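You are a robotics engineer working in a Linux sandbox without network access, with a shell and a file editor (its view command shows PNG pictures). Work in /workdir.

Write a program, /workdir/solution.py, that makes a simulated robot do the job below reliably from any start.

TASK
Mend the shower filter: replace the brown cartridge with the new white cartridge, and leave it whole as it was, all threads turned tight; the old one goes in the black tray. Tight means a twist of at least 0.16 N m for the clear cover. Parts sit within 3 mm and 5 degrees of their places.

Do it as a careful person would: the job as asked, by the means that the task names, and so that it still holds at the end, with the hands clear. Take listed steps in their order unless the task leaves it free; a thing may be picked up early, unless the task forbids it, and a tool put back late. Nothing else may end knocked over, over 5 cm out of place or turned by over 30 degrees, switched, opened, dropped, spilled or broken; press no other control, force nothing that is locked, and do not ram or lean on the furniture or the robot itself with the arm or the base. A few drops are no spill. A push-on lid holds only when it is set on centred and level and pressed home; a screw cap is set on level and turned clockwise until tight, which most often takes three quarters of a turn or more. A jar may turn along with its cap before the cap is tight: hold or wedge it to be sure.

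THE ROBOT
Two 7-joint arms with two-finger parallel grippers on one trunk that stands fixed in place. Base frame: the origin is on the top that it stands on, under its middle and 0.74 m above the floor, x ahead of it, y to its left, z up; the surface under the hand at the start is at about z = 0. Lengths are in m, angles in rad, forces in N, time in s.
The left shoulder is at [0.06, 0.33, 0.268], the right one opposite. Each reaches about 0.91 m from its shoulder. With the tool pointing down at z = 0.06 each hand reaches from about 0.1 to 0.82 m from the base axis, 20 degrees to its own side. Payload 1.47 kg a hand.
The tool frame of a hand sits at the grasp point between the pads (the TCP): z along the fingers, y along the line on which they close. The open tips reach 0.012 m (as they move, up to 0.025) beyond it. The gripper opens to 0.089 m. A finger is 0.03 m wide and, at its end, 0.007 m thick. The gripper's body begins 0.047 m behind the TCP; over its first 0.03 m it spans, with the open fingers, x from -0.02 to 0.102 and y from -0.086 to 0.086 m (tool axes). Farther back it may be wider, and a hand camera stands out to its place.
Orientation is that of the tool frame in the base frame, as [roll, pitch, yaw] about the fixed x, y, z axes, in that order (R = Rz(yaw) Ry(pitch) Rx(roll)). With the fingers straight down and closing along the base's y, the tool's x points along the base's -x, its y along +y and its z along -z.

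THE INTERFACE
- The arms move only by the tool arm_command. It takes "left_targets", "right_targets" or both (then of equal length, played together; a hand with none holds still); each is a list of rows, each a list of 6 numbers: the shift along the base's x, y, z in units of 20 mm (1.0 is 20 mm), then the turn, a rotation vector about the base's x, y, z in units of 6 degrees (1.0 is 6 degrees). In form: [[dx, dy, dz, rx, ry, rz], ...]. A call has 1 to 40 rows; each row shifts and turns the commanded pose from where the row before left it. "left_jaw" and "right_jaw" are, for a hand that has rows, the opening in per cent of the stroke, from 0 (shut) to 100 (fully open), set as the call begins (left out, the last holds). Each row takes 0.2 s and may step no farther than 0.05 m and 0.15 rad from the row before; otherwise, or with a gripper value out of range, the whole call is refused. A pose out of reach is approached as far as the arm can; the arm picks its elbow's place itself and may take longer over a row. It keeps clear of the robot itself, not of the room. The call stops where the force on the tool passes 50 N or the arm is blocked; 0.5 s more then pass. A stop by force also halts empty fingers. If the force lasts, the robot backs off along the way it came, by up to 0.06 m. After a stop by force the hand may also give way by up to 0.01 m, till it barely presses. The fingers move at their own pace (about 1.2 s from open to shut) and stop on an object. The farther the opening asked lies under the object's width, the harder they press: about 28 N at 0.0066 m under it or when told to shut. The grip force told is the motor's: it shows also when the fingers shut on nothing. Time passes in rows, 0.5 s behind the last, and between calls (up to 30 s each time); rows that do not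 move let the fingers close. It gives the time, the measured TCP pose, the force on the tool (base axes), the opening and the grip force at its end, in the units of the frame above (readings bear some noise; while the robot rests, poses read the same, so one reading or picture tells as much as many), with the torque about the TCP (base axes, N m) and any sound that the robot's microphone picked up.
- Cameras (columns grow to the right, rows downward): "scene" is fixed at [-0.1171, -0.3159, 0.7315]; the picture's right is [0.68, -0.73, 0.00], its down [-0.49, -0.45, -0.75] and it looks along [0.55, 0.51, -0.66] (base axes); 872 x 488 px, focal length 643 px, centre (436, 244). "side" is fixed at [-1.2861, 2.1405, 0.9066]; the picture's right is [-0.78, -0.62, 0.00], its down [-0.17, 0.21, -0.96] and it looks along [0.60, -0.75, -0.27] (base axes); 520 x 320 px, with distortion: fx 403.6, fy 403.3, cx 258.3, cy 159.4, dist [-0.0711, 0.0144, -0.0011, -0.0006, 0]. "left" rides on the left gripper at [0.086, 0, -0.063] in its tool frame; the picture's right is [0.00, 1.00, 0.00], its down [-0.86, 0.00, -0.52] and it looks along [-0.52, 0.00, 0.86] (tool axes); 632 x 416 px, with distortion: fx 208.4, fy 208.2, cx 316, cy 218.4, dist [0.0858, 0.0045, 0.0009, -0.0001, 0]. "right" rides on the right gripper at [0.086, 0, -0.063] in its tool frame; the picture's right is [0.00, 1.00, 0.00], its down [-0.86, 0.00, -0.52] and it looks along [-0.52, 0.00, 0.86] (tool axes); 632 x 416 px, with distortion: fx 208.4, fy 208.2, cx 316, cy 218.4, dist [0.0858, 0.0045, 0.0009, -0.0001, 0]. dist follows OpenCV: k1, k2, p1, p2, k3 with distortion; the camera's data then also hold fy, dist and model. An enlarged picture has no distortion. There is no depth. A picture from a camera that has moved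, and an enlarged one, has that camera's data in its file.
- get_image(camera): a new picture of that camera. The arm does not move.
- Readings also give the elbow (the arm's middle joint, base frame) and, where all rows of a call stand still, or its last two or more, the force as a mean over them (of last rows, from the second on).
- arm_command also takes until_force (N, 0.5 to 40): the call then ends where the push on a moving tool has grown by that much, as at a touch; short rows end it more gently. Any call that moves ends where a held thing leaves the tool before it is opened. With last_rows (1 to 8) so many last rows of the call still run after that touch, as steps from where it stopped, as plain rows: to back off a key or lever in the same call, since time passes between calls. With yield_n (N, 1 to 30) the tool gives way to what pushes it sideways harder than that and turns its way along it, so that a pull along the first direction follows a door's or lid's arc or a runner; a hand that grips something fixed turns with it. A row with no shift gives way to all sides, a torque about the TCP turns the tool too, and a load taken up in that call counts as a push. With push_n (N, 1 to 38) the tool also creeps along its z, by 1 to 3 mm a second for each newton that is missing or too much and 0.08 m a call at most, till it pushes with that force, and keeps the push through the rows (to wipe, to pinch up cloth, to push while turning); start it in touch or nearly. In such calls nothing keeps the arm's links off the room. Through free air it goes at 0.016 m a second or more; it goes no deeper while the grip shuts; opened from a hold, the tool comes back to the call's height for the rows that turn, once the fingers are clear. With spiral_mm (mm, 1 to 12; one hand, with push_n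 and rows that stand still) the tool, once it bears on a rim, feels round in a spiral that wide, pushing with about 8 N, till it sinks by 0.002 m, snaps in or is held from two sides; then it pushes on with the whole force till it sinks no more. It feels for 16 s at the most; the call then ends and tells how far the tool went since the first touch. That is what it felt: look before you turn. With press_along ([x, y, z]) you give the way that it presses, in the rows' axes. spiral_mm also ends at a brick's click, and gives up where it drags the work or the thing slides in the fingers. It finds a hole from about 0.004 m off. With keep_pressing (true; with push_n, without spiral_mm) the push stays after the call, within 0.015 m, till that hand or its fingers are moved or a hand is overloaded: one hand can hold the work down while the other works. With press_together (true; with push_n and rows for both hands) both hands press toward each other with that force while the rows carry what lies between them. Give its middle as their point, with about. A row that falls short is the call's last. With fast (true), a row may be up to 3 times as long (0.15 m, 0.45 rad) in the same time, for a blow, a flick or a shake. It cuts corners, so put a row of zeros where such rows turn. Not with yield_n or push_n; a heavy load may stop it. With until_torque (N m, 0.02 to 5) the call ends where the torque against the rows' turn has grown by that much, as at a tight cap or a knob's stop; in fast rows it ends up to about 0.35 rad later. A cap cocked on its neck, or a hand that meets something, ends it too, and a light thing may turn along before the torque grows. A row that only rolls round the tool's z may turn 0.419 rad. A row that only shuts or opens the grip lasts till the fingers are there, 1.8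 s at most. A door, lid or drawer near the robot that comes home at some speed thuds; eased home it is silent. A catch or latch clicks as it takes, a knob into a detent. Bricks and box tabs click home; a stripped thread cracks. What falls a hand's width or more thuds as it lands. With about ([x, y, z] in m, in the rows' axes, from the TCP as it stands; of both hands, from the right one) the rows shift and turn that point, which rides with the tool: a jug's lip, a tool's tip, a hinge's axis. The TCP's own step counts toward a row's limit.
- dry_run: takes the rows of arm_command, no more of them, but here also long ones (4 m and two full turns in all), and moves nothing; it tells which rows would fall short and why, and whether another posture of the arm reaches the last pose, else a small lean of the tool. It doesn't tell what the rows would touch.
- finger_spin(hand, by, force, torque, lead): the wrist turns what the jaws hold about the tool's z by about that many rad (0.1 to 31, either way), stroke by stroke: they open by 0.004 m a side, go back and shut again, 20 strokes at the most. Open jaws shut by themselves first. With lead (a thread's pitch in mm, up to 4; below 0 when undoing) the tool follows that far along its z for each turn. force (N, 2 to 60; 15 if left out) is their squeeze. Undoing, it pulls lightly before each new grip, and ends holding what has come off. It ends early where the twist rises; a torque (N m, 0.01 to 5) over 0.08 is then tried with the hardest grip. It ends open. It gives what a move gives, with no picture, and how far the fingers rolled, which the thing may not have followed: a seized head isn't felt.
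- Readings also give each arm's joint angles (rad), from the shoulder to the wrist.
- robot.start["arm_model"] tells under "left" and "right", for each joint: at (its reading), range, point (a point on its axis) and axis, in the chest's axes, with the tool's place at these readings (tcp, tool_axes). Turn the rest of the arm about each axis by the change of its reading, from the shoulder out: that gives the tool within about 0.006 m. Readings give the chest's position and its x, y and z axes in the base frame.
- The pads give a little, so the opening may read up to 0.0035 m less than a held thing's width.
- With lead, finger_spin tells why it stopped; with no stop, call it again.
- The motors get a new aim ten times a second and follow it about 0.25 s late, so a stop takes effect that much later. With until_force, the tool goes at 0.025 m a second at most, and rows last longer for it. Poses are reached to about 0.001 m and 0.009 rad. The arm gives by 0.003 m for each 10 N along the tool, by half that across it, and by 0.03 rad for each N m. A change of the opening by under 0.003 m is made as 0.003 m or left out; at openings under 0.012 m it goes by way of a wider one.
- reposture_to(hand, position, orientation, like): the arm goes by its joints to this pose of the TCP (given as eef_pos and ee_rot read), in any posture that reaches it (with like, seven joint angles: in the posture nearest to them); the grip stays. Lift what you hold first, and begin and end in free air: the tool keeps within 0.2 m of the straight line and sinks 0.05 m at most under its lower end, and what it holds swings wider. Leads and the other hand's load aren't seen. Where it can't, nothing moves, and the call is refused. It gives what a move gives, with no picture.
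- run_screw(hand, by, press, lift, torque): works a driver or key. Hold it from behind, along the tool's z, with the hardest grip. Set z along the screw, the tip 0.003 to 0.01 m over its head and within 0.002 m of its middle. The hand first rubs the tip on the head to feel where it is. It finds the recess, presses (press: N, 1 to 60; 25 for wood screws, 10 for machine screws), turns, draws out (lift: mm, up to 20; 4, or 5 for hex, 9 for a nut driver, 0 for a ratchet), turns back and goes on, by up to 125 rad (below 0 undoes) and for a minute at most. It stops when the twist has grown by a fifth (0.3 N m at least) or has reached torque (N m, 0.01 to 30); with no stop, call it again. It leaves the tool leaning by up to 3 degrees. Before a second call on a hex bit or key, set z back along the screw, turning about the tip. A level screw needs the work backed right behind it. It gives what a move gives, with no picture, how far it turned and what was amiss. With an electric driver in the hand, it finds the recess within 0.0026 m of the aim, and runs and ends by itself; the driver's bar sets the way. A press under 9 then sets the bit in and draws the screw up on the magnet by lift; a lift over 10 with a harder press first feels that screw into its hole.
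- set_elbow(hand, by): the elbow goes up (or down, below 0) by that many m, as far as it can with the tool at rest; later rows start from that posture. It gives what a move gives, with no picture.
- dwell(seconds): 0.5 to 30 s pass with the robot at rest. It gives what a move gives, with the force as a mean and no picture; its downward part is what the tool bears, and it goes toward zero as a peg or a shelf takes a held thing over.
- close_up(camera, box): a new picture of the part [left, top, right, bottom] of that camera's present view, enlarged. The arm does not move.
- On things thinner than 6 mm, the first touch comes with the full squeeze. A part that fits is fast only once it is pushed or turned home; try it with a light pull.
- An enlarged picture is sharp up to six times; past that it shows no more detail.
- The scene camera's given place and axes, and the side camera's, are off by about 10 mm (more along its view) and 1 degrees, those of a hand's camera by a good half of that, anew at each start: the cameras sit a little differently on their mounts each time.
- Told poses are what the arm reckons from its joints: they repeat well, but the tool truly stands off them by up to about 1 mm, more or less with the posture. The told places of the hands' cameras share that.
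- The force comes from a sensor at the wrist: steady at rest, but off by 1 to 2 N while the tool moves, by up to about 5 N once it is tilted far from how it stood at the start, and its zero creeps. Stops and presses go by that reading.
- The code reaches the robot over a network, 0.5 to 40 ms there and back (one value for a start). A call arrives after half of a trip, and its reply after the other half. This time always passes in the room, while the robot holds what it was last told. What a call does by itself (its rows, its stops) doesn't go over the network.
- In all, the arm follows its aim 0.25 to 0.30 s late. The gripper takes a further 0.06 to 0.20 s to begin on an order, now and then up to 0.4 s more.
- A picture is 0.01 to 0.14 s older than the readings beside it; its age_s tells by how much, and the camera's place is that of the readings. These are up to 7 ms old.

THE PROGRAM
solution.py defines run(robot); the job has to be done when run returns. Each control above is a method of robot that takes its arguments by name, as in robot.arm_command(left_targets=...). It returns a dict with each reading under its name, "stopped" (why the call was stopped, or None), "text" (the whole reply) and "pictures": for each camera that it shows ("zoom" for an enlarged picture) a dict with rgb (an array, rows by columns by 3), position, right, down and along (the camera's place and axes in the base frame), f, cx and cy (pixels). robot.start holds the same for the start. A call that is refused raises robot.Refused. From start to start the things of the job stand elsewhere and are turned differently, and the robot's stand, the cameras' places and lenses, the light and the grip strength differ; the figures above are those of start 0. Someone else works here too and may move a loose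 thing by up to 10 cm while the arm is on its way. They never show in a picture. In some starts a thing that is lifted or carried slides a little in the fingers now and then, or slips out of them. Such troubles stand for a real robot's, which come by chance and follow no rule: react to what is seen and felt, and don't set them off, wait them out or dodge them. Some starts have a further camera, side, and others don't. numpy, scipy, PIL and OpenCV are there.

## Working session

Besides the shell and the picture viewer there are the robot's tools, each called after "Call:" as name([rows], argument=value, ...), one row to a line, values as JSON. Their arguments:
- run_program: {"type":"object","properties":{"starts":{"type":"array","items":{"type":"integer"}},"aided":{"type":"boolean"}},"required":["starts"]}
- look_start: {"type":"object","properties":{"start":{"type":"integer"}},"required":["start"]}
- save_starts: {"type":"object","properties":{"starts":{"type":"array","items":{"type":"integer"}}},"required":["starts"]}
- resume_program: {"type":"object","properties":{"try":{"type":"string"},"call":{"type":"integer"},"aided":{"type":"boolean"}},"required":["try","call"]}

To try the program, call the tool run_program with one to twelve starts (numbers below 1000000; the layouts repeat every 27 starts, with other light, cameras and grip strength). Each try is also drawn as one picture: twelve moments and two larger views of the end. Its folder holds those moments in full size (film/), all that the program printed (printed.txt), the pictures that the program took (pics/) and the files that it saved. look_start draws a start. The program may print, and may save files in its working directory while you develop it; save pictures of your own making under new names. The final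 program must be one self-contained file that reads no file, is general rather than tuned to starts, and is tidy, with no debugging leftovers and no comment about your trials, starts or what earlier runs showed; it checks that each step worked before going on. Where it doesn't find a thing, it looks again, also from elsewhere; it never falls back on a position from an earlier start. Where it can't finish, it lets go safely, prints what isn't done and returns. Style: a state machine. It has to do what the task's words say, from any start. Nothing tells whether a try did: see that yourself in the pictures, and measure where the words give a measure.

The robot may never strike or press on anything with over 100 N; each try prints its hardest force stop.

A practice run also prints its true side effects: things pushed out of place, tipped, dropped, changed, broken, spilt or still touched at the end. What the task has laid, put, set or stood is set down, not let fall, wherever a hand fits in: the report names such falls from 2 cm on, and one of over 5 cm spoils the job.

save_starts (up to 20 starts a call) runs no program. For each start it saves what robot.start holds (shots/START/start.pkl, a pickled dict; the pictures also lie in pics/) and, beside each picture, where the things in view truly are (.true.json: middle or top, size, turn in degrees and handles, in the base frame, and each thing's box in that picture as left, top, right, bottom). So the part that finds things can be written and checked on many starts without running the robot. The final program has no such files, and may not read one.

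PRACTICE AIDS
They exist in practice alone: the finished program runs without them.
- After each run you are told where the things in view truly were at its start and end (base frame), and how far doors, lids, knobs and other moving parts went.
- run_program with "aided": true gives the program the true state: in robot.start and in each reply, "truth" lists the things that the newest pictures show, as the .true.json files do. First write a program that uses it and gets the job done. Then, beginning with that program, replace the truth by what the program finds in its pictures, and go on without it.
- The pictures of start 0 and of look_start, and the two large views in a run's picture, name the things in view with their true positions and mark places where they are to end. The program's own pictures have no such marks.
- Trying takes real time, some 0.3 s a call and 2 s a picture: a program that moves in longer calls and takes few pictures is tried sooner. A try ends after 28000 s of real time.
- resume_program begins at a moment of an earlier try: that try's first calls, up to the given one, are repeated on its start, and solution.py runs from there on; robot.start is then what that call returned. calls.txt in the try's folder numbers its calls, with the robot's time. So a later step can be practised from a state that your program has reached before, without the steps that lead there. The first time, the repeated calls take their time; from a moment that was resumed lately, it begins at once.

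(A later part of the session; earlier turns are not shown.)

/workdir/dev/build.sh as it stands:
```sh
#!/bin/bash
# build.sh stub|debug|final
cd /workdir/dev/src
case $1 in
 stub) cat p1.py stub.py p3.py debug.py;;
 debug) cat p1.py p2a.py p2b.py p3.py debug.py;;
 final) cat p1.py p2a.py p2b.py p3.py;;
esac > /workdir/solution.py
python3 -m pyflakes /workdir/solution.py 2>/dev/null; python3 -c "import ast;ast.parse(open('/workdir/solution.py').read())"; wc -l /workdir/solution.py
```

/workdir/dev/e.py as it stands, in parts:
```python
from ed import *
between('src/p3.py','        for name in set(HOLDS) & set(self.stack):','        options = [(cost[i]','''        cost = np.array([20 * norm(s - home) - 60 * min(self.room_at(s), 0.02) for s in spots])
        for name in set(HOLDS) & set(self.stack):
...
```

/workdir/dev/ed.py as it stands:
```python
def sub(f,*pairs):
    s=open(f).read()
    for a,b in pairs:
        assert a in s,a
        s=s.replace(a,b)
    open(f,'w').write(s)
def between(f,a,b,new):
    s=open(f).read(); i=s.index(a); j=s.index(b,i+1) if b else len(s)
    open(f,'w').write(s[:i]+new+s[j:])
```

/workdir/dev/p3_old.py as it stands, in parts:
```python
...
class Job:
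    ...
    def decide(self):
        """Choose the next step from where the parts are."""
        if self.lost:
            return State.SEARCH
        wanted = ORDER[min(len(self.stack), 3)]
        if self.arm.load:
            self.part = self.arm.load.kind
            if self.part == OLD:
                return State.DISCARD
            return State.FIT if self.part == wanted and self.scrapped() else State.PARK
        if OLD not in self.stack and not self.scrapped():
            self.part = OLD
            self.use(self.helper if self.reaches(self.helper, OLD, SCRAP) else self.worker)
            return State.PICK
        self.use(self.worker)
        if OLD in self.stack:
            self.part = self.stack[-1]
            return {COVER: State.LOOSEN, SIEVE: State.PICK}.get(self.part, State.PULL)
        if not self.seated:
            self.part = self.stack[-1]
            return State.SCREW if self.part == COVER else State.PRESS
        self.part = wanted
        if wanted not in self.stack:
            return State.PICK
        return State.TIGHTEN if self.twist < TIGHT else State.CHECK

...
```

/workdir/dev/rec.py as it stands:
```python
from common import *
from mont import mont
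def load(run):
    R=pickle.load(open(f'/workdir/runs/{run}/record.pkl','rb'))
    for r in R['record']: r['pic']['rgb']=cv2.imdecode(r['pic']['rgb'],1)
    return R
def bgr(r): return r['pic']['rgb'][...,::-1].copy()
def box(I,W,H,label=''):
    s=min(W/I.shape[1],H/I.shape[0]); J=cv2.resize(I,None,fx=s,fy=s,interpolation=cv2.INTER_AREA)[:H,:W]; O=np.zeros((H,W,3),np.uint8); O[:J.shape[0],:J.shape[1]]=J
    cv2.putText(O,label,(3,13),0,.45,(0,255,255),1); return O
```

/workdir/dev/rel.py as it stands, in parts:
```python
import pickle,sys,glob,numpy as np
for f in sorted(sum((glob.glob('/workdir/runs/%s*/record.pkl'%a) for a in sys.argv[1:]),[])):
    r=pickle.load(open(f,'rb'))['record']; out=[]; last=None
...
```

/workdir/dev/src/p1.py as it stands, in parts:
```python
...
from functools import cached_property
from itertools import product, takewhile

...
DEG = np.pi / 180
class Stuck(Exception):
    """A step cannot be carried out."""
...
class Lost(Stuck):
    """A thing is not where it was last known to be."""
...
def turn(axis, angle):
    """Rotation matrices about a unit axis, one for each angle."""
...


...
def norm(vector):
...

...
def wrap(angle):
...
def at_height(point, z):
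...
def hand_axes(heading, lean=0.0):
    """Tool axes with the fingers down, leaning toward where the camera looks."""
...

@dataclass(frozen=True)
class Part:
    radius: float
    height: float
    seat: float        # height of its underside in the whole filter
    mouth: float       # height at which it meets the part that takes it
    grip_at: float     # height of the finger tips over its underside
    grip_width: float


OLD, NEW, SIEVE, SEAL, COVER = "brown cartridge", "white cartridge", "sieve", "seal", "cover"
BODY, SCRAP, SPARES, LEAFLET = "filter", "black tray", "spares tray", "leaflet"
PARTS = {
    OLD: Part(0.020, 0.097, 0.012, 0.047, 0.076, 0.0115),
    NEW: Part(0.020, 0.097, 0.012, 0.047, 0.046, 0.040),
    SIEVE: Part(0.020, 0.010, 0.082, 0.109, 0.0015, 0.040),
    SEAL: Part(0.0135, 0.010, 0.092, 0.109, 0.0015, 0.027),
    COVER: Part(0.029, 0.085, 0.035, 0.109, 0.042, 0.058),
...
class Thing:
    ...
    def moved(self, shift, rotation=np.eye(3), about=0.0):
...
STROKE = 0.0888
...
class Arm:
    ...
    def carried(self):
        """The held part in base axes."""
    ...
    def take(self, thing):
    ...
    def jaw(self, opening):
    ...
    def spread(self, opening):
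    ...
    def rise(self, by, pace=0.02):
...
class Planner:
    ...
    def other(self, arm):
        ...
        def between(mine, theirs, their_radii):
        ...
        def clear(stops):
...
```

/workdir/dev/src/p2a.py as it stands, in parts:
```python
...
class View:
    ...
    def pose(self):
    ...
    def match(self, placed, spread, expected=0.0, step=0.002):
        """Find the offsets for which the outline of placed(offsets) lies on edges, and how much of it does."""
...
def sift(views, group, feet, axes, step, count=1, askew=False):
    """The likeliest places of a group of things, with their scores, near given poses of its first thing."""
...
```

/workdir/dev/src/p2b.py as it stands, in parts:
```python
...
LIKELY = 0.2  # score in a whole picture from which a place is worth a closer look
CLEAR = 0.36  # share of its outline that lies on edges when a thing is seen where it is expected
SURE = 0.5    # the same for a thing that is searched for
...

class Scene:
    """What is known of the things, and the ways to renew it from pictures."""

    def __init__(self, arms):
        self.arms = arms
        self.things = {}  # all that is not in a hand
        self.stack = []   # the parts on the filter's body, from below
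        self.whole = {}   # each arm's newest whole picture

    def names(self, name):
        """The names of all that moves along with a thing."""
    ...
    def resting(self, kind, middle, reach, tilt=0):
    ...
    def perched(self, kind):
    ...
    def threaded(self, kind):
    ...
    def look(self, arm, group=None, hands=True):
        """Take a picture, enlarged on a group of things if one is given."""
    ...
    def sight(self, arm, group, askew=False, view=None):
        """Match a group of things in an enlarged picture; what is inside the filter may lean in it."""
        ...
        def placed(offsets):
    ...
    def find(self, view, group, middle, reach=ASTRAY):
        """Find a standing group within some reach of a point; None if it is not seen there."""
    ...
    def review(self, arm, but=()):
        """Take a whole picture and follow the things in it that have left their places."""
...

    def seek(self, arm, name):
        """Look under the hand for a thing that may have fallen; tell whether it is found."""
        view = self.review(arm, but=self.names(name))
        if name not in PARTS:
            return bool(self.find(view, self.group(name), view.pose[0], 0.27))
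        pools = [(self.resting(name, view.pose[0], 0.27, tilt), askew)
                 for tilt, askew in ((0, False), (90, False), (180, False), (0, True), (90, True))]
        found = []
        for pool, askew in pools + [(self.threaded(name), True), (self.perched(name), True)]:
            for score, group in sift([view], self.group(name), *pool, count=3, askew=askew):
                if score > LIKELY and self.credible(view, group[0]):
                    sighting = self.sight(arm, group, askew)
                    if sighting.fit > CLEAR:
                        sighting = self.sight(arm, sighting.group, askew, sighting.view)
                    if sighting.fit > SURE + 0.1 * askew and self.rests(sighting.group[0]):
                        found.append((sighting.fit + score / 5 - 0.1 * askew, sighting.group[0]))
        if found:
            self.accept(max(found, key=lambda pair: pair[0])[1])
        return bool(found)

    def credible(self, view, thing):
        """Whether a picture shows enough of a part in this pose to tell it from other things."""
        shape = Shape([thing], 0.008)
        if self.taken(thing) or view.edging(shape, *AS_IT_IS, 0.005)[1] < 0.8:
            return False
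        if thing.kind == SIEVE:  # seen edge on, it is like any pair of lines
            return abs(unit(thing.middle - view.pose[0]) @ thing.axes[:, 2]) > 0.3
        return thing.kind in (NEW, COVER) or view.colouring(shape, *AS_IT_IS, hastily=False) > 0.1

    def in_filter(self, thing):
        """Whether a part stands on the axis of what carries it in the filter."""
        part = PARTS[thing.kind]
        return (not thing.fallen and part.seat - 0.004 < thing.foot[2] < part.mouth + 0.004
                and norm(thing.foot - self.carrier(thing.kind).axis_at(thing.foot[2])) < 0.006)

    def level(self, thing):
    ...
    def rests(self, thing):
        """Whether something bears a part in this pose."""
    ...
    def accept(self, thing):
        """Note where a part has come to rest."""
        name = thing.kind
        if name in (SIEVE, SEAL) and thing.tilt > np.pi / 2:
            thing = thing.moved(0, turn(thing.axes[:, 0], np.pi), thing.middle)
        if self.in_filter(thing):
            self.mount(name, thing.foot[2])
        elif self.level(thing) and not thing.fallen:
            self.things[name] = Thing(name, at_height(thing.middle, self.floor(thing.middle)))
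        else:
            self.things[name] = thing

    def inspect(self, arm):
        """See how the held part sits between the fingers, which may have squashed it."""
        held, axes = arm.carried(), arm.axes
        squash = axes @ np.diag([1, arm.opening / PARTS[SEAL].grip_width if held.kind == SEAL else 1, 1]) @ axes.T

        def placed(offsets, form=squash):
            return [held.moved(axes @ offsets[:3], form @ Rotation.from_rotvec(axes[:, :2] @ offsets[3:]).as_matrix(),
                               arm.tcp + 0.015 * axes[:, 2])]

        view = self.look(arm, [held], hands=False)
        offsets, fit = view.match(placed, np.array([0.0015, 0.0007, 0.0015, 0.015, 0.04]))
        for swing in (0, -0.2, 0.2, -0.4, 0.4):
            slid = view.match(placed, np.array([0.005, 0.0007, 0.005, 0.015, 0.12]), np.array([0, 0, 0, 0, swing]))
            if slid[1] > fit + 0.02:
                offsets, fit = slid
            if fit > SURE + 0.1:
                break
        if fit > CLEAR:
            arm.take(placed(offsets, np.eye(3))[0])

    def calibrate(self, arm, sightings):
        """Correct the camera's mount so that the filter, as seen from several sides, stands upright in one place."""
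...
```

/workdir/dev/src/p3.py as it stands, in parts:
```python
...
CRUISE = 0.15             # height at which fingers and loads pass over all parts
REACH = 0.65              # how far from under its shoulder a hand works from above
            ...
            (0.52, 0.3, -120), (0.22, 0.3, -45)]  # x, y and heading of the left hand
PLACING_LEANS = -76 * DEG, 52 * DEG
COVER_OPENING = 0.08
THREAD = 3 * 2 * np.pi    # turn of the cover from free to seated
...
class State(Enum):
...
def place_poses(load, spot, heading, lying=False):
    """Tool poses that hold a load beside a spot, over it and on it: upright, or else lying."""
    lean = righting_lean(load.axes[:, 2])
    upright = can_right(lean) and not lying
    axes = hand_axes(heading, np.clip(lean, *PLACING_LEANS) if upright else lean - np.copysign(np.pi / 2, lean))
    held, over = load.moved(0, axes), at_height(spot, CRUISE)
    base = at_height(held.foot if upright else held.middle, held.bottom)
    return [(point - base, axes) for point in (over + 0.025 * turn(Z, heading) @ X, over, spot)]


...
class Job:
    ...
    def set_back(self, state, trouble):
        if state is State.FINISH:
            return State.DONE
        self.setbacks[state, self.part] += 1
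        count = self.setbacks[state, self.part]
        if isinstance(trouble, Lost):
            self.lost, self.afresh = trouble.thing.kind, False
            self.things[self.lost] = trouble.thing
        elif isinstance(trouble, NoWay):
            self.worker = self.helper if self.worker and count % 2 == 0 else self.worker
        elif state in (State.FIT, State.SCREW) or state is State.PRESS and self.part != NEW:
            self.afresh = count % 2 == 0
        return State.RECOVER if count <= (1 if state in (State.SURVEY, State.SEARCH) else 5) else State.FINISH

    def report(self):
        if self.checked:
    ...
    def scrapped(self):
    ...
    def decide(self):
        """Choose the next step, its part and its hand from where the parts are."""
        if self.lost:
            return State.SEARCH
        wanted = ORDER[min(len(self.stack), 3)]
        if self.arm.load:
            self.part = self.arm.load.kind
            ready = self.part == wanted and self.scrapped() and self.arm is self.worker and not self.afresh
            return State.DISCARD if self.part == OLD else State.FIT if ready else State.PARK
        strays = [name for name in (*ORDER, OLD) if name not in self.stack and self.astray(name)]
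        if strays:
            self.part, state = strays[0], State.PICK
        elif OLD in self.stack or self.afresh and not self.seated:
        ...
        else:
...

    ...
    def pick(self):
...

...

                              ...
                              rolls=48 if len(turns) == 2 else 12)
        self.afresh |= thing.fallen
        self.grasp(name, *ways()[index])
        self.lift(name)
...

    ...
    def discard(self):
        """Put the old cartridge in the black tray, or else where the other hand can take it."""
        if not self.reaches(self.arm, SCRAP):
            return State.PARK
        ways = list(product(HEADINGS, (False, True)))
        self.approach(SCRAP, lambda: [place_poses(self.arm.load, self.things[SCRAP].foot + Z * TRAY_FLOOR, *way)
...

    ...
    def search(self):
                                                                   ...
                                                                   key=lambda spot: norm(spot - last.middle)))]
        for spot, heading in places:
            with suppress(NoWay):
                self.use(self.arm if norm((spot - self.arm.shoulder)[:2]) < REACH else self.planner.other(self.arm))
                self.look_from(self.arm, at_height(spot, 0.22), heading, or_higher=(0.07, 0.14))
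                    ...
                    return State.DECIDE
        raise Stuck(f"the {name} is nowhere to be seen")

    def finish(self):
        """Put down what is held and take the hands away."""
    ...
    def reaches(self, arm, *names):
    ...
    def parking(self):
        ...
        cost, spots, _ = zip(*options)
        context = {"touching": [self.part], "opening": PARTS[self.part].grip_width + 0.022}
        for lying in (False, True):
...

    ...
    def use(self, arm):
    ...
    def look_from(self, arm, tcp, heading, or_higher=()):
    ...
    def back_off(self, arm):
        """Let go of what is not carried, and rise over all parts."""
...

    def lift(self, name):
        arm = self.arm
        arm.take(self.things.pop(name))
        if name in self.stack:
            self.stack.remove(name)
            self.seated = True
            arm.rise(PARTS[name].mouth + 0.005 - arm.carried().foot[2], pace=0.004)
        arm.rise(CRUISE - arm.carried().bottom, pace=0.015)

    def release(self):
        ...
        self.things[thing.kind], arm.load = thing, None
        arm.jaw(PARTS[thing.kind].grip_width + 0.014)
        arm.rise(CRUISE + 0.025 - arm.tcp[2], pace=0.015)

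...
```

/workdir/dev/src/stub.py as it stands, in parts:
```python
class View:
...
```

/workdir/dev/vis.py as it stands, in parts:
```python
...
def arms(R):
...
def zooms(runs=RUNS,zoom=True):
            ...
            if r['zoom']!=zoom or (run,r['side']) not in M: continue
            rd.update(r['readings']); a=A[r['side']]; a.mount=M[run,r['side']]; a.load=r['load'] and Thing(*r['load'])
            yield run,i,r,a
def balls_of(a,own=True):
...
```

```bash
cd /workdir/dev; python - <<'E'
from ed import *
between('src/p2b.py','    def seek(self, arm, name):','    def credible(','''    def seek(self, arm, name):
        """Look under the hand for a thing that may have fallen; tell the poses that it may be in."""
        view = self.review(arm, but=self.names(name))
        if name not in PARTS:
            return [Guess(1.0, self.things[name], arm)] if self.find(view, self.group(name), view.pose[0], 0.27) else []
        pools = [(self.resting(name, view.pose[0], 0.27, tilt), askew)
                 for tilt, askew in ((0, False), (90, False), (180, False), (0, True), (90, True))]
        guesses = []
        for pool, askew in pools + [(self.threaded(name), True), (self.perched(name), True)]:
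            for score, group in sift([view], self.group(name), *pool, count=3, askew=askew):
                if score > LIKELY and self.credible(view, group[0]):
                    sighting = self.sight(arm, group, askew)
                    if sighting.fit > CLEAR:
                        sighting = self.sight(arm, sighting.group, askew, sighting.view)
                    thing = sighting.group[0]
                    if name in (SIEVE, SEAL) and thing.tilt > np.pi / 2:
                        thing = thing.moved(0, turn(thing.axes[:, 0], np.pi), thing.middle)
                    on_stem = name in (OLD, NEW) and thing.tilt > 120 * DEG  # any drum fits with its stem hidden
                    if sighting.fit > SURE + 0.1 * askew and self.rests(thing):
                        merit = sighting.fit - CLEAR + score / 5 - 0.1 * askew
                        guesses.append(Guess(merit / 3 if on_stem else merit, thing, arm))
        return sorted(guesses, key=lambda guess: -guess.merit)

    def conclude(self, rounds, needed):
        """Take the best guess that enough rounds of looking bear out; tell whether there is one."""
        rated = []
        for guess in chain(*rounds):
            merits = [max((other.merit for other in guesses if other.like(guess)), default=0) for guesses in rounds]
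            if np.count_nonzero(merits) >= needed:
                rated.append((sum(merits) + guess.merit, guess.thing))
        if rated and rated[0][1].kind in PARTS:
            self.accept(max(rated, key=lambda pair: pair[0])[1])
        return bool(rated)

''')
sub('src/p2b.py',
('''        if name in (SIEVE, SEAL) and thing.tilt > np.pi / 2:
            thing = thing.moved(0, turn(thing.axes[:, 0], np.pi), thing.middle)
        if self.in_filter(thing):''','''        if self.in_filter(thing):'''),
('''class Scene:
''','''@dataclass
class Guess:
    merit: float
    thing: Thing
    arm: Arm  # whose camera saw it

    def like(self, other):
        play = 0.008 if self.arm.calibrated and other.arm.calibrated else 0.025
        return norm(self.thing.middle - other.thing.middle) < play and self.thing.axes[:, 2] @ other.thing.axes[:, 2] > 0.95


class Scene:
'''),
('''        view = self.look(arm, [held], hands=False)
''','''        slides = np.arange(0, PARTS[held.kind].height - PARTS[held.kind].grip_at, 0.012)
        view = self.look(arm, [held, held.moved(-Z * slides[-1])], hands=False)
'''),
('''        for swing in (0, -0.2, 0.2, -0.4, 0.4):
            slid = view.match(placed, np.array([0.005, 0.0007, 0.005, 0.015, 0.12]), np.array([0, 0, 0, 0, swing]))
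''','''        for swing, slide in product((0, -0.2, 0.2, -0.4, 0.4), slides):
            slid = view.match(placed, np.array([0.005, 0.0007, 0.005, 0.015, 0.12]), np.r_[-slide * axes[2], 0, swing])
'''))
sub('src/p1.py',('from itertools import product, takewhile','from itertools import chain, product, takewhile'))
between('src/p3.py','''        for spot, heading in places:
            with suppress(NoWay):
                self.use(self.arm if''','''        raise Stuck(f"the {name} is nowhere to be seen")

    def finish''','''        rounds = []
        for spot, heading in places:
            for by in (0, 2.1, 4.2):  # what one view shows is checked from two more sides
                with suppress(NoWay):
                    self.use(self.arm if norm((spot - self.arm.shoulder)[:2]) < REACH else self.planner.other(self.arm))
                    self.look_from(self.arm, at_height(spot, 0.22), heading + by, or_higher=(0.07, 0.14))
                    self.arm.spread(self.arm.opening if self.arm.load else STROKE)
                    rounds.append(self.scene.seek(self.arm, name))
                    if by == 0 and not rounds[-1]:
                        break
                    spot = rounds[-1][0].thing.middle if by == 0 else spot
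            if self.scene.conclude(rounds, needed=1 if self.setbacks[State.SEARCH, self.part] else 2):
                self.lost, self.seated = None, self.seated and name not in self.stack
                return State.DECIDE
''')
sub('src/p3.py',
('''            self.worker = self.helper if self.worker and count % 2 == 0 else self.worker
''','''            self.worker = self.helper if self.worker and count % 2 == 0 else self.worker
            self.afresh |= state is State.DISCARD
        elif state in (State.PICK, State.PULL) and count == 3 and not self.arm.load:
            self.lost, self.afresh = self.part, False
            self.unmount(self.part)
'''),
('''            ready = self.part == wanted and self.scrapped() and self.arm is self.worker and not self.afresh
            return State.DISCARD if self.part == OLD else State.FIT if ready else State.PARK
''','''            if self.part == OLD:
                return State.DISCARD if self.reaches(self.arm, SCRAP) and not self.afresh else State.PARK
            ready = self.part == wanted and self.scrapped() and self.arm is self.worker and not self.afresh
            return State.FIT if ready else State.PARK
'''),
('''        """Put the old cartridge in the black tray, or else where the other hand can take it."""
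        if not self.reaches(self.arm, SCRAP):
            return State.PARK
''','''        """Put the old cartridge in the black tray."""
'''),
('self.afresh |= thing.fallen\n','self.afresh |= thing.fallen and name != OLD\n'),
('''    def lift(self, name):
        arm = self.arm
        arm.take(self.things.pop(name))
        if name in self.stack:
            self.stack.remove(name)
            self.seated = True
            arm.rise(PARTS[name].mouth + 0.005 - arm.carried().foot[2], pace=0.004)
        arm.rise(CRUISE - arm.carried().bottom, pace=0.015)
''','''    def unmount(self, name):
        if name in self.stack:
            self.stack.remove(name)
            self.seated = True

    def lift(self, name):
        """Raise the gripped part over all others, also if it slides down in the fingers."""
        arm = self.arm
        arm.take(self.things.pop(name))
        if name in self.stack:
            self.unmount(name)
            arm.rise(PARTS[name].mouth + 0.005 - arm.carried().foot[2], pace=0.004)
        arm.rise(CRUISE - arm.carried().bottom, pace=0.015)
        self.scene.inspect(arm)
        self.back_off(arm)
'''),
('''            self.stack.remove(name)
            self.seated = True
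            raise Lost(''','''            self.unmount(name)
            raise Lost('''),
('arm.jaw(PARTS[thing.kind].grip_width + 0.014)','arm.jaw(max(arm.opening, PARTS[thing.kind].grip_width) + 0.014)'),
('"opening": PARTS[self.part].grip_width + 0.022}','"opening": max(arm.opening, PARTS[self.part].grip_width) + 0.022}'),
('''    axes = hand_axes(heading, np.clip(lean, *PLACING_LEANS) if upright else lean - np.copysign(np.pi / 2, lean))
''','''    flat = min(wrap(lean - np.pi / 2), wrap(lean + np.pi / 2), key=lambda flat: abs(flat - np.mean(LAYING_LEANS)))
    axes = hand_axes(heading, np.clip(lean, *PLACING_LEANS) if upright else np.clip(flat, *LAYING_LEANS))
'''),
('''PLACING_LEANS = -76 * DEG, 52 * DEG
''','''PLACING_LEANS = -76 * DEG, 52 * DEG  # at which the hand can stand a part on the table
LAYING_LEANS = -70 * DEG, 42 * DEG   # and at which it can lay one down
'''))
E
./build.sh debug; sed -n '/^class Shape/,/def outline/p;/    def frame/,/^$/p' src/p2a.py
```

```text
1921 /workdir/solution.py
class Shape:
    """What shows of things: points of edges with their direction, spots of a tint, and round walls."""

    def __init__(self, things, step):
        self.step, self.edges, self.spots, self.walls = step, [], [], []
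        closed = {BODY, COVER} <= {thing.kind for thing in things}
        for thing in things:
            if thing.kind not in TURNED:
                self.add_flat(thing)
            elif closed and thing.kind == COVER:
                self.add_turned(thing.foot, thing.axes, *FULL_COVER)
            elif not closed or thing.kind == BODY:
                self.add_turned(thing.foot, thing.axes, *TURNED[thing.kind])
            if thing.kind == BODY:
                for side in (-1, 1):
                    self.add_turned(thing.foot + thing.axes[:, 2] * PORT_HEIGHT,
                                    thing.axes @ turn(Y, side * np.pi / 2), *PORT)
        self.edges, self.spots = np.vstack(self.edges), np.vstack(self.spots)

    def add_flat(self, thing):
        if thing.kind == LEAFLET:
            sheet = np.array([X, unit(SHEET_TOP - SHEET_FOOT)]) / 1000
            lines = SHEET_FOOT + np.reshape(SHEET_LINES, (-1, 2, 2)) @ sheet
            spots = [(SHEET_FOOT + (across, up) @ sheet, tint) for across, up, tint in SHEET_SPOTS]
        else:
            size, ring = np.array(TRAYS[thing.kind]), [(-1, -1), (1, -1), (1, 1), (-1, 1)]
            lines = [(size * (*ring[i - 1], z), size * (*ring[i], z)) for i in range(4) for z in (0.1, 0.9)]
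            spots = [(size * (x, y, 0.5), "black" if thing.kind == SCRAP else "wood")
                     for x, y in product((-0.75, 0, 0.75), repeat=2)]
            spots += [(size * (x, y, 0) + 0.03 * np.array([x, y, 0]), "grey") for x, y in ((-1, 0), (1, 0), (0, -1), (0, 1))]
        for start, end in thing.foot + np.array(lines) @ thing.axes.T:
            points = np.linspace(start, end, 3 + int(norm(end - start) / (4 * self.step)))[1:-1]
            self.edges += [np.r_[point, unit(end - start)] for point in points]
        self.spots += [np.r_[thing.foot + thing.axes @ point, TINTS[tint]] for point, tint in spots]

    def add_turned(self, foot, axes, walls, rims, rings):
        def circle(radius, height, step):
            count = max(6, int(2 * np.pi * radius / 1000 / step))
            out = turn(Z, np.arange(count) * 2 * np.pi / count) @ X @ axes.T
            return foot + (radius * out + height * axes[:, 2]) / 1000, np.cross(axes[:, 2], out)

        for radius, start, end in np.array(walls) / 1000:
            self.walls.append((foot + axes[:, 2] * start, axes[:, 2], end - start, radius * np.linalg.det(axes)))
        self.edges += [np.hstack(circle(*rim, self.step)) for rim in rims]
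        for radius, height, tint in rings:
            self.spots += [np.r_[point, TINTS[tint]] for point in circle(radius, height, 0.011)[0]]

    def outline(self, eye):
    def frame(self, points, margin):
        """A box round points as the camera sees them from where its hand is now."""
        points = (points[:, None] + margin * np.array([X, Y, -X, -Y])).reshape(-1, 3)
        pixels = self.project((points - self.arm.tcp) @ self.arm.axes @ self.hand[1].T + self.hand[0])
        low, high = np.clip([pixels.min(0), pixels.max(0)], 0, self.size)
        half = np.maximum(high - low, self.size / 6) / 2
        middle = np.clip((low + high) / 2, half, self.size - half)
        return np.r_[middle - half, middle + half].astype(int).tolist()
```

```bash
cd /workdir/dev; cat > i1.py <<'E'
from vis import *
import glob
runs=[f.split('/')[-2] for f in sorted(glob.glob('/workdir/runs/%s*/record.pkl'%sys.argv[2]))][int(sys.argv[1])::2]
m0=View.match; FIT=[]
def m1(*a,**k): r=m0(*a,**k); FIT.append(round(float(r[1]),2)); return r
View.match=m1; n=0
for run in runs:
    R=load(run); A,rd=arms(R)
    for r in R['record']:
        if r['who'][-1]!='inspect': continue
        rd.update(r['readings']); a=A[r['side']]; a.mount=r['mount']; a.calibrated=True; a.load=Thing(*r['load']); before=a.carried()
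        v=View(a,r['pic'],balls_of(a,False)); S=Scene(list(A.values())); S.look=lambda *a,**k:v; FIT.clear(); S.inspect(a); n+=1
        T=r['truth'][a.load.kind]; e=1000*(a.carried().middle-T['centre'])
        if norm(e)>3.5 or len(FIT)>2: print(run[2:].replace('start',''),r['n'],r['who'][0],a.load.kind[:5],len(FIT),FIT[:2],max(FIT[2:],default=0),np.round(e),'%.0f/%d'%(a.carried().tilt/DEG,T['tilt']))
        a.load=None
print(n)
E
(OMP_NUM_THREADS=1 timeout 550 python i1.py 0 03[269] > /tmp/c0 2>&1 &  OMP_NUM_THREADS=1 timeout 550 python i1.py 1 03[269] > /tmp/c1 2>&1; wait); tail -q -n 22 /tmp/c0 /tmp/c1
```

```text
2_23 260 fit white 26 [0.6, 0.59] 0.59 [-0.  1. -0.] 1/0
2_23 291 fit white 26 [0.48, 0.48] 0.48 [-1.  1. -1.] 1/0
2_30 210 fit white 26 [0.46, 0.5] 0.5 [-2.  4.  0.] 8/2
2_33 213 fit white 26 [0.52, 0.53] 0.53 [ 0.  1. -0.] 0/1
2_33 261 fit sieve 6 [0.52, 0.52] 0.51 [-0.  1.  0.] 0/0
2_37 273 fit white 26 [0.5, 0.5] 0.5 [-0. -1. -0.] 1/1
2_49 212 fit white 26 [0.45, 0.46] 0.47 [-1.  0. -1.] 1/0
2_51 215 fit white 26 [0.55, 0.56] 0.59 [ 0. -0. -1.] 1/1
6_1093 219 fit white 20 [0.53, 0.53] 0.63 [ -4.   2. -31.] 33/1
6_1098 246 fit white 26 [0.53, 0.52] 0.55 [ -0.   2. -13.] 35/0
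9_2703 210 fit white 26 [0.4, 0.4] 0.39 [ 0.  0. -0.] 1/2
9_2703 274 fit sieve 6 [0.57, 0.57] 0.58 [ 0. -1. -0.] 0/0
9_2706 216 fit white 26 [0.56, 0.56] 0.57 [-0.  0. -1.] 1/0
9_2710 95 park cover 5 [0.24, 0.3] 0.76 [-1. -0. -0.] 17/17
9_2710 102 park cover 5 [0.14, 0.35] 0.79 [-0.  0. -0.] 18/18
9_2710 109 park cover 5 [0.15, 0.3] 0.8 [ 0. -0. -1.] 19/19
9_2710 116 park cover 5 [0.15, 0.31] 0.79 [ 0.  0. -0.] 20/20
9_2710 332 fit white 26 [0.51, 0.51] 0.54 [ 1. -2. -7.] 33/0
9_2723 260 fit white 26 [0.48, 0.48] 0.54 [ -2.   1. -42.] 29/0
9_2726 212 fit white 26 [0.44, 0.5] 0.51 [-3.  4. -2.] 5/1
166
2_28 225 fit white 26 [0.5, 0.5] 0.52 [ 0.  1. -1.] 0/0
2_32 210 fit white 26 [0.47, 0.47] 0.45 [-0. -0. -0.] 1/1
2_36 209 fit white 26 [0.51, 0.51] 0.51 [ 1. -1. -1.] 0/1
2_42 218 fit white 26 [0.56, 0.56] 0.56 [ 0.  0. -0.] 1/1
2_50 274 fit white 26 [0.52, 0.53] 0.51 [ 0.  0. -0.] 0/1
2_53 233 fit white 26 [0.48, 0.47] 0.49 [-1.  1. -1.] 0/0
6_1096 216 fit white 26 [0.46, 0.45] 0.41 [-0. -1. -1.] 0/0
9_2701 227 fit white 26 [0.53, 0.53] 0.58 [ -1.   7. -21.] 31/0
9_2705 211 fit white 26 [0.49, 0.49] 0.57 [ -2.  -0. -10.] 34/0
9_2705 258 fit sieve 6 [0.59, 0.59] 0.58 [-1.  0. -0.] 0/0
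9_2715 207 fit white 26 [0.48, 0.48] 0.56 [  3.  -4. -29.] 27/1
9_2722 204 fit white 26 [0.5, 0.51] 0.47 [-1.  1. -0.] 1/2
9_2724 212 fit white 26 [0.58, 0.58] 0.55 [ 0. -1. -0.] 1/1
148
```

```bash
cd /workdir/dev; python - <<'E'
from ed import *
between('src/p2b.py','''        for swing, slide in product((0, -0.2''','''    def calibrate(''','''        for swing, slide in product((0, -0.2, 0.2, -0.4, 0.4), slides):
            slid, merit = view.match(placed, np.array([0.005, 0.0007, 0.005, 0.015, 0.12]), np.r_[-slide * axes[2], 0, swing])
            merit -= 0.02 + 4 * norm(slid[:3]) + 0.2 * abs(slid[4])  # a greater change needs better proof
            if merit > fit:
                offsets, fit = slid, merit
            if fit > SURE + 0.1:
                break
        if fit > CLEAR:
            arm.take(placed(offsets, np.eye(3))[0])

''')
E
sed -i 's/if norm(e)>3.5 or len(FIT)>2/if norm(e)>2.5 or abs(a.carried().tilt\/DEG-T["tilt"])>3 or T["tilt"]>4/' i1.py
(OMP_NUM_THREADS=1 timeout 570 python i1.py 0 '0[23][2679]' > /tmp/c0 2>&1 &  OMP_NUM_THREADS=1 timeout 570 python i1.py 1 '0[23][2679]' > /tmp/c1 2>&1; wait); tail -q -n 12 /tmp/c0 /tmp/c1; ./build.sh debug
```

```text
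2_16 196 discard brown 2 [0.7, 0.7] 0 [ 1. -0. -0.] 90/90
2_16 236 fit white 26 [0.45, 0.45] 0.54 [-1.  2.  5.] 6/5
2_42 284 fit seal 2 [0.79, 0.8] 0 [-0. -0.  1.] 0/180
2_42 295 fit seal 2 [0.79, 0.79] 0 [0. 0. 1.] 0/180
162
6_1093 272 fit sieve 2 [0.28, 0.83] 0 [ 0. -0.  0.] 16/16
9_2706 289 fit seal 2 [0.63, 0.64] 0 [ 1. -0.  2.] 1/0
9_2710 95 park cover 21 [0.24, 0.3] 0.77 [-1. -1. -0.] 17/17
9_2710 102 park cover 21 [0.14, 0.35] 0.79 [-0.  0. -0.] 18/18
9_2710 109 park cover 21 [0.15, 0.3] 0.8 [ 0. -0. -1.] 19/19
9_2710 116 park cover 21 [0.15, 0.31] 0.79 [ 0. -0. -0.] 20/20
9_2710 155 park cover 2 [0.63, 0.63] 0 [ 0. -0.  0.] 14/14
9_2726 212 fit white 26 [0.44, 0.5] 0.51 [-3.  4. -1.] 5/1
166
1922 /workdir/solution.py
```

```bash
cd /workdir; ls dev dev/src; wc -l solution.py dev/src/*.py; cat dev/build.sh; cat dev/src/debug.py; ls runs | tail -5
```

```text
dev:
a1.py
a2.py
bl.py
build.sh
c1.py
c2.py
common.py
ct.py
ct2.py
e.py
ed.py
exp.py
exp_state.pkl
f1.txt
f2.txt
fake.py
fakeall.sh
final_v1.txt
g.sh
g1.py
i1.py
l1.py
l2.py
lg.sh
lib0.py
m.png
m0.png
m1.png
m2.png
mont.py
mounts.pkl
mounts2.pkl
ov.py
ov2.py
p3_old.py
rec.py
rel.py
sc.py
sk.py
src
st.sh
t1.py
t2.py
t3.py
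t4.py
t5.py
t6.py
t7.py
t8.py
t9.py
tw.py
v1.py
v2.py
v3.py
v4.py
v5.py
v6.py
v7.py
v8.py
v9.py
vis.py
vs.py

dev/src:
debug.py
exp.py
p1.py
p2a.py
p2b.py
p3.py
stub.py
  1922 solution.py
    82 dev/src/debug.py
    17 dev/src/exp.py
   555 dev/src/p1.py
   312 dev/src/p2a.py
   287 dev/src/p2b.py
   686 dev/src/p3.py
    39 dev/src/stub.py
  3900 total
#!/bin/bash
# build.sh stub|debug|final
cd /workdir/dev/src
case $1 in
 stub) cat p1.py stub.py p3.py debug.py;;
 debug) cat p1.py p2a.py p2b.py p3.py debug.py;;
 final) cat p1.py p2a.py p2b.py p3.py;;
esac > /workdir/solution.py
python3 -m pyflakes /workdir/solution.py 2>/dev/null; python3 -c "import ast;ast.parse(open('/workdir/solution.py').read())"; wc -l /workdir/solution.py


# ---- development only
import pickle, sys, time, traceback
np.set_printoptions(precision=4, suppress=True, linewidth=220)
NAMES={BODY:'shower filter body',OLD:'brown cartridge',NEW:'white cartridge',SIEVE:'steel sieve',SEAL:'red seal',COVER:'clear cover',SCRAP:'black tray',SPARES:'spares tray',LEAFLET:'shower filter leaflet'}
TRUTH={}; RECORD=[]
INJECT={}; MAXDROPS=3; SEED=2
def true_thing(k):
    t=TRUTH[NAMES[k]]; c=np.array(t['centre'])
    if k in PARTS: return Thing(k,c-Z*PARTS[k].height/2)
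    return Thing(k,at_height(c,0),turn(Z,t['yaw']*DEG))
class Proxy:
    def __init__(s,robot): s._r=robot; s.start=robot.start; s.Refused=robot.Refused; s.n=0; s.job=None; s.drops=[]; s.rng=np.random.default_rng(int(robot.start['pictures']['scene']['rgb'][::50,::50].sum()) if SEED is None else SEED+int(1e4*abs(robot.start['pictures']['scene']['position'][0]))); s.see(robot.start)
    def see(s,r):
        for t in r.get('truth') or []:
            if 'centre' in t and t['name'] in NAMES.values():
                o=TRUTH.get(t['name'])
                if o and (norm(np.array(o['centre'])-t['centre'])>0.0025 or abs(o['tilt']-t['tilt'])>1 or (abs(o['yaw']-t['yaw'])>2 and t['name'] in (NAMES[BODY],NAMES[SCRAP],NAMES[SPARES],NAMES[LEAFLET]))): print('      T',t['name'],t['centre'],t['yaw'],t['tilt'])
                TRUTH[t['name']]=t
    def inject(s,who):
        arm=s.job.arm
        if not (INJECT and arm.load) or arm.carried().bottom<0.115: return
        if s.rng.random()<INJECT.get(arm.load.kind,0) and s.drops.count(arm.load.kind)<1 and len(s.drops)<MAXDROPS:
            s.drops.append(arm.load.kind); print('INJECTED drop',arm.load.kind,'/'.join(who),arm.carried().foot)
            for jaw in (min(100,100*(arm.opening+0.02)/STROKE),0): s._r.arm_command(**{arm.side+'_targets':[[0]*6],arm.side+'_jaw':jaw}); s.n+=1
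    def __getattr__(s,name):
        def call(**kw):
            s.n+=1
            who=[f.name for f in traceback.extract_stack()[:-1] if f.name not in('run','call','rows','<module>','<lambda>','<genexpr>','take','main','traced','_run_code','_run_module_as_main')]; full=who; who=who[-4:]
            if name in('arm_command','reposture_to'): s.inject(full)
            try: r=getattr(s._r,name)(**kw)
            except s.Refused as e: s.n-=1; print('  REFUSED',name,e,kw.get('like')); raise
            J=s.job
            if name in('get_image','close_up'):
                s.see(r); p=dict(next(iter(r['pictures'].values()))); p['rgb']=cv2.imencode('.png',p['rgb'])[1]
                arm=next(a for a in J.arms if a.side==kw['camera'])
                RECORD.append(dict(n=s.n,who=[w for w in full if w!='look'],zoom=name=='close_up',side=arm.side,pic=p,truth={k:TRUTH.get(v) for k,v in NAMES.items()},
                    readings={k:v for k,v in arm.readings.items() if k.startswith(('left_','right_'))},stack=list(J.stack),part=J.part,mount=arm.mount.copy(),
                    load=arm.load and (arm.load.kind,arm.load.foot,arm.load.axes),things={k:(t.foot.copy(),t.axes.copy()) for k,t in J.things.items()}))
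                print('  #%d'%s.n,'/'.join(who),name)
                return r
            side=kw.get('hand') or ('left' if 'left_targets' in kw else 'right'); g=lambda k:np.array(r[side+'_'+k])
            extra={k:(str(v)[11:18]+str(v)[28:60] if k=='stopped' else str(v)[:90]) for k,v in r.items() if not (k.startswith(('left_','right_','stopped in')) or k in('text','truth','pictures','clock','chest position','chest axes','stops so far') or 'allow a turn' in k) and v is not None}
            if 'like' in kw and np.abs(g('joint angles')-kw['like']).max()>0.1: extra['unlike']=np.round(g('joint angles')-kw['like'],2)
            print('  #%d'%s.n,'/'.join(who),side[0],'t',r['clock'],g('eef_pos'),'F',g('force'),'Mz',g('moment')[2],'w',g('grip_width'),g('finger_force'),'q',np.round(g('joint angles'),1),extra or '')
            return r
        return call
def run(robot):
    OUT=sys.stdout; sys.stdout=LOG=open('log.txt','w',buffering=1)
    p=Proxy(robot); p.job=job=Job(p)
    for st in State:
        n=st.name.lower()
        if hasattr(job,n) and n!='decide':
            def wrapit(f,n):
                def traced(): print('STATE',n,job.part,job.arm.side,'cpu %.0f'%time.process_time()); return f()
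                return traced
            setattr(job,n,wrapit(getattr(job,n),n))
    def err(t):
        if NAMES[t.kind] not in TRUTH: return t.foot
        T=TRUTH[NAMES[t.kind]]; c=np.array(T['centre'])
        if t.kind in PARTS: return '%s e%s tilt %.0f/%s'%(t.kind[:5],np.round(1000*(t.middle-c),1),t.tilt/DEG,T['tilt'])
        return '%s e%s yaw %.0f'%(t.kind[:5],np.round(1000*(t.foot-c)[:2],1),wrap(2*(bearing(t.axes[:,0])-T['yaw']*DEG))/2/DEG)
    def spy(obj,n,show):
        f=getattr(obj,n)
        def traced(*a,**k): r=f(*a,**k); print('      V',n,*show(r,*a,**k)); return r
        setattr(obj,n,traced)
    S=job.scene; FIT=[]; m0=View.match
    def m1(*a,**k): r=m0(*a,**k); FIT.append(round(r[1],2)); return r
    View.match=m1
    spy(S,'sight',lambda r,*a,**k:('fit %.2f'%r.fit,err(r.group[0]),err(r.group[-1]) if len(r.group)>1 else ''))
    spy(S,'inspect',lambda r,arm:('fit',*FIT[-2:],err(arm.carried()),'load',arm.load.foot,arm.load.axes[:,2]))
    spy(S,'discover',lambda r,v:(r,*[err(t) for k,t in S.things.items() if k not in S.stack]))
    spy(S,'calibrate',lambda r,arm,s:(arm.mount,err(S.things[BODY])))
    s0=sift
    def s1(*a,**k): r=s0(*a,**k); print('      V sift',len(a[2]),*['%.2f'%x[0] for x in r],err(r[0][1][0])); return r
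    globals()['sift']=s1
    try: job.run()
    except Exception: traceback.print_exc(file=sys.stdout)
    pickle.dump(dict(start={k:v for k,v in robot.start.items() if k!='pictures'},record=RECORD),open('record.pkl','wb'))
    print('.\n'*0,end=''); LOG.close(); sys.stdout=OUT; print(*[l for l in open('log.txt') if not l.startswith((' ','STATE')) or 'REFUSED' in l][-12:],sep='',end='')
    print('SUMMARY calls',p.n,'pictures',len(RECORD),'setbacks',{(k[0].name,k[1]):v for k,v in job.setbacks.items() if v},'cpu %.0f'%time.process_time())
039_start2718
039_start2722
039_start2723
039_start2724
039_start2726
```

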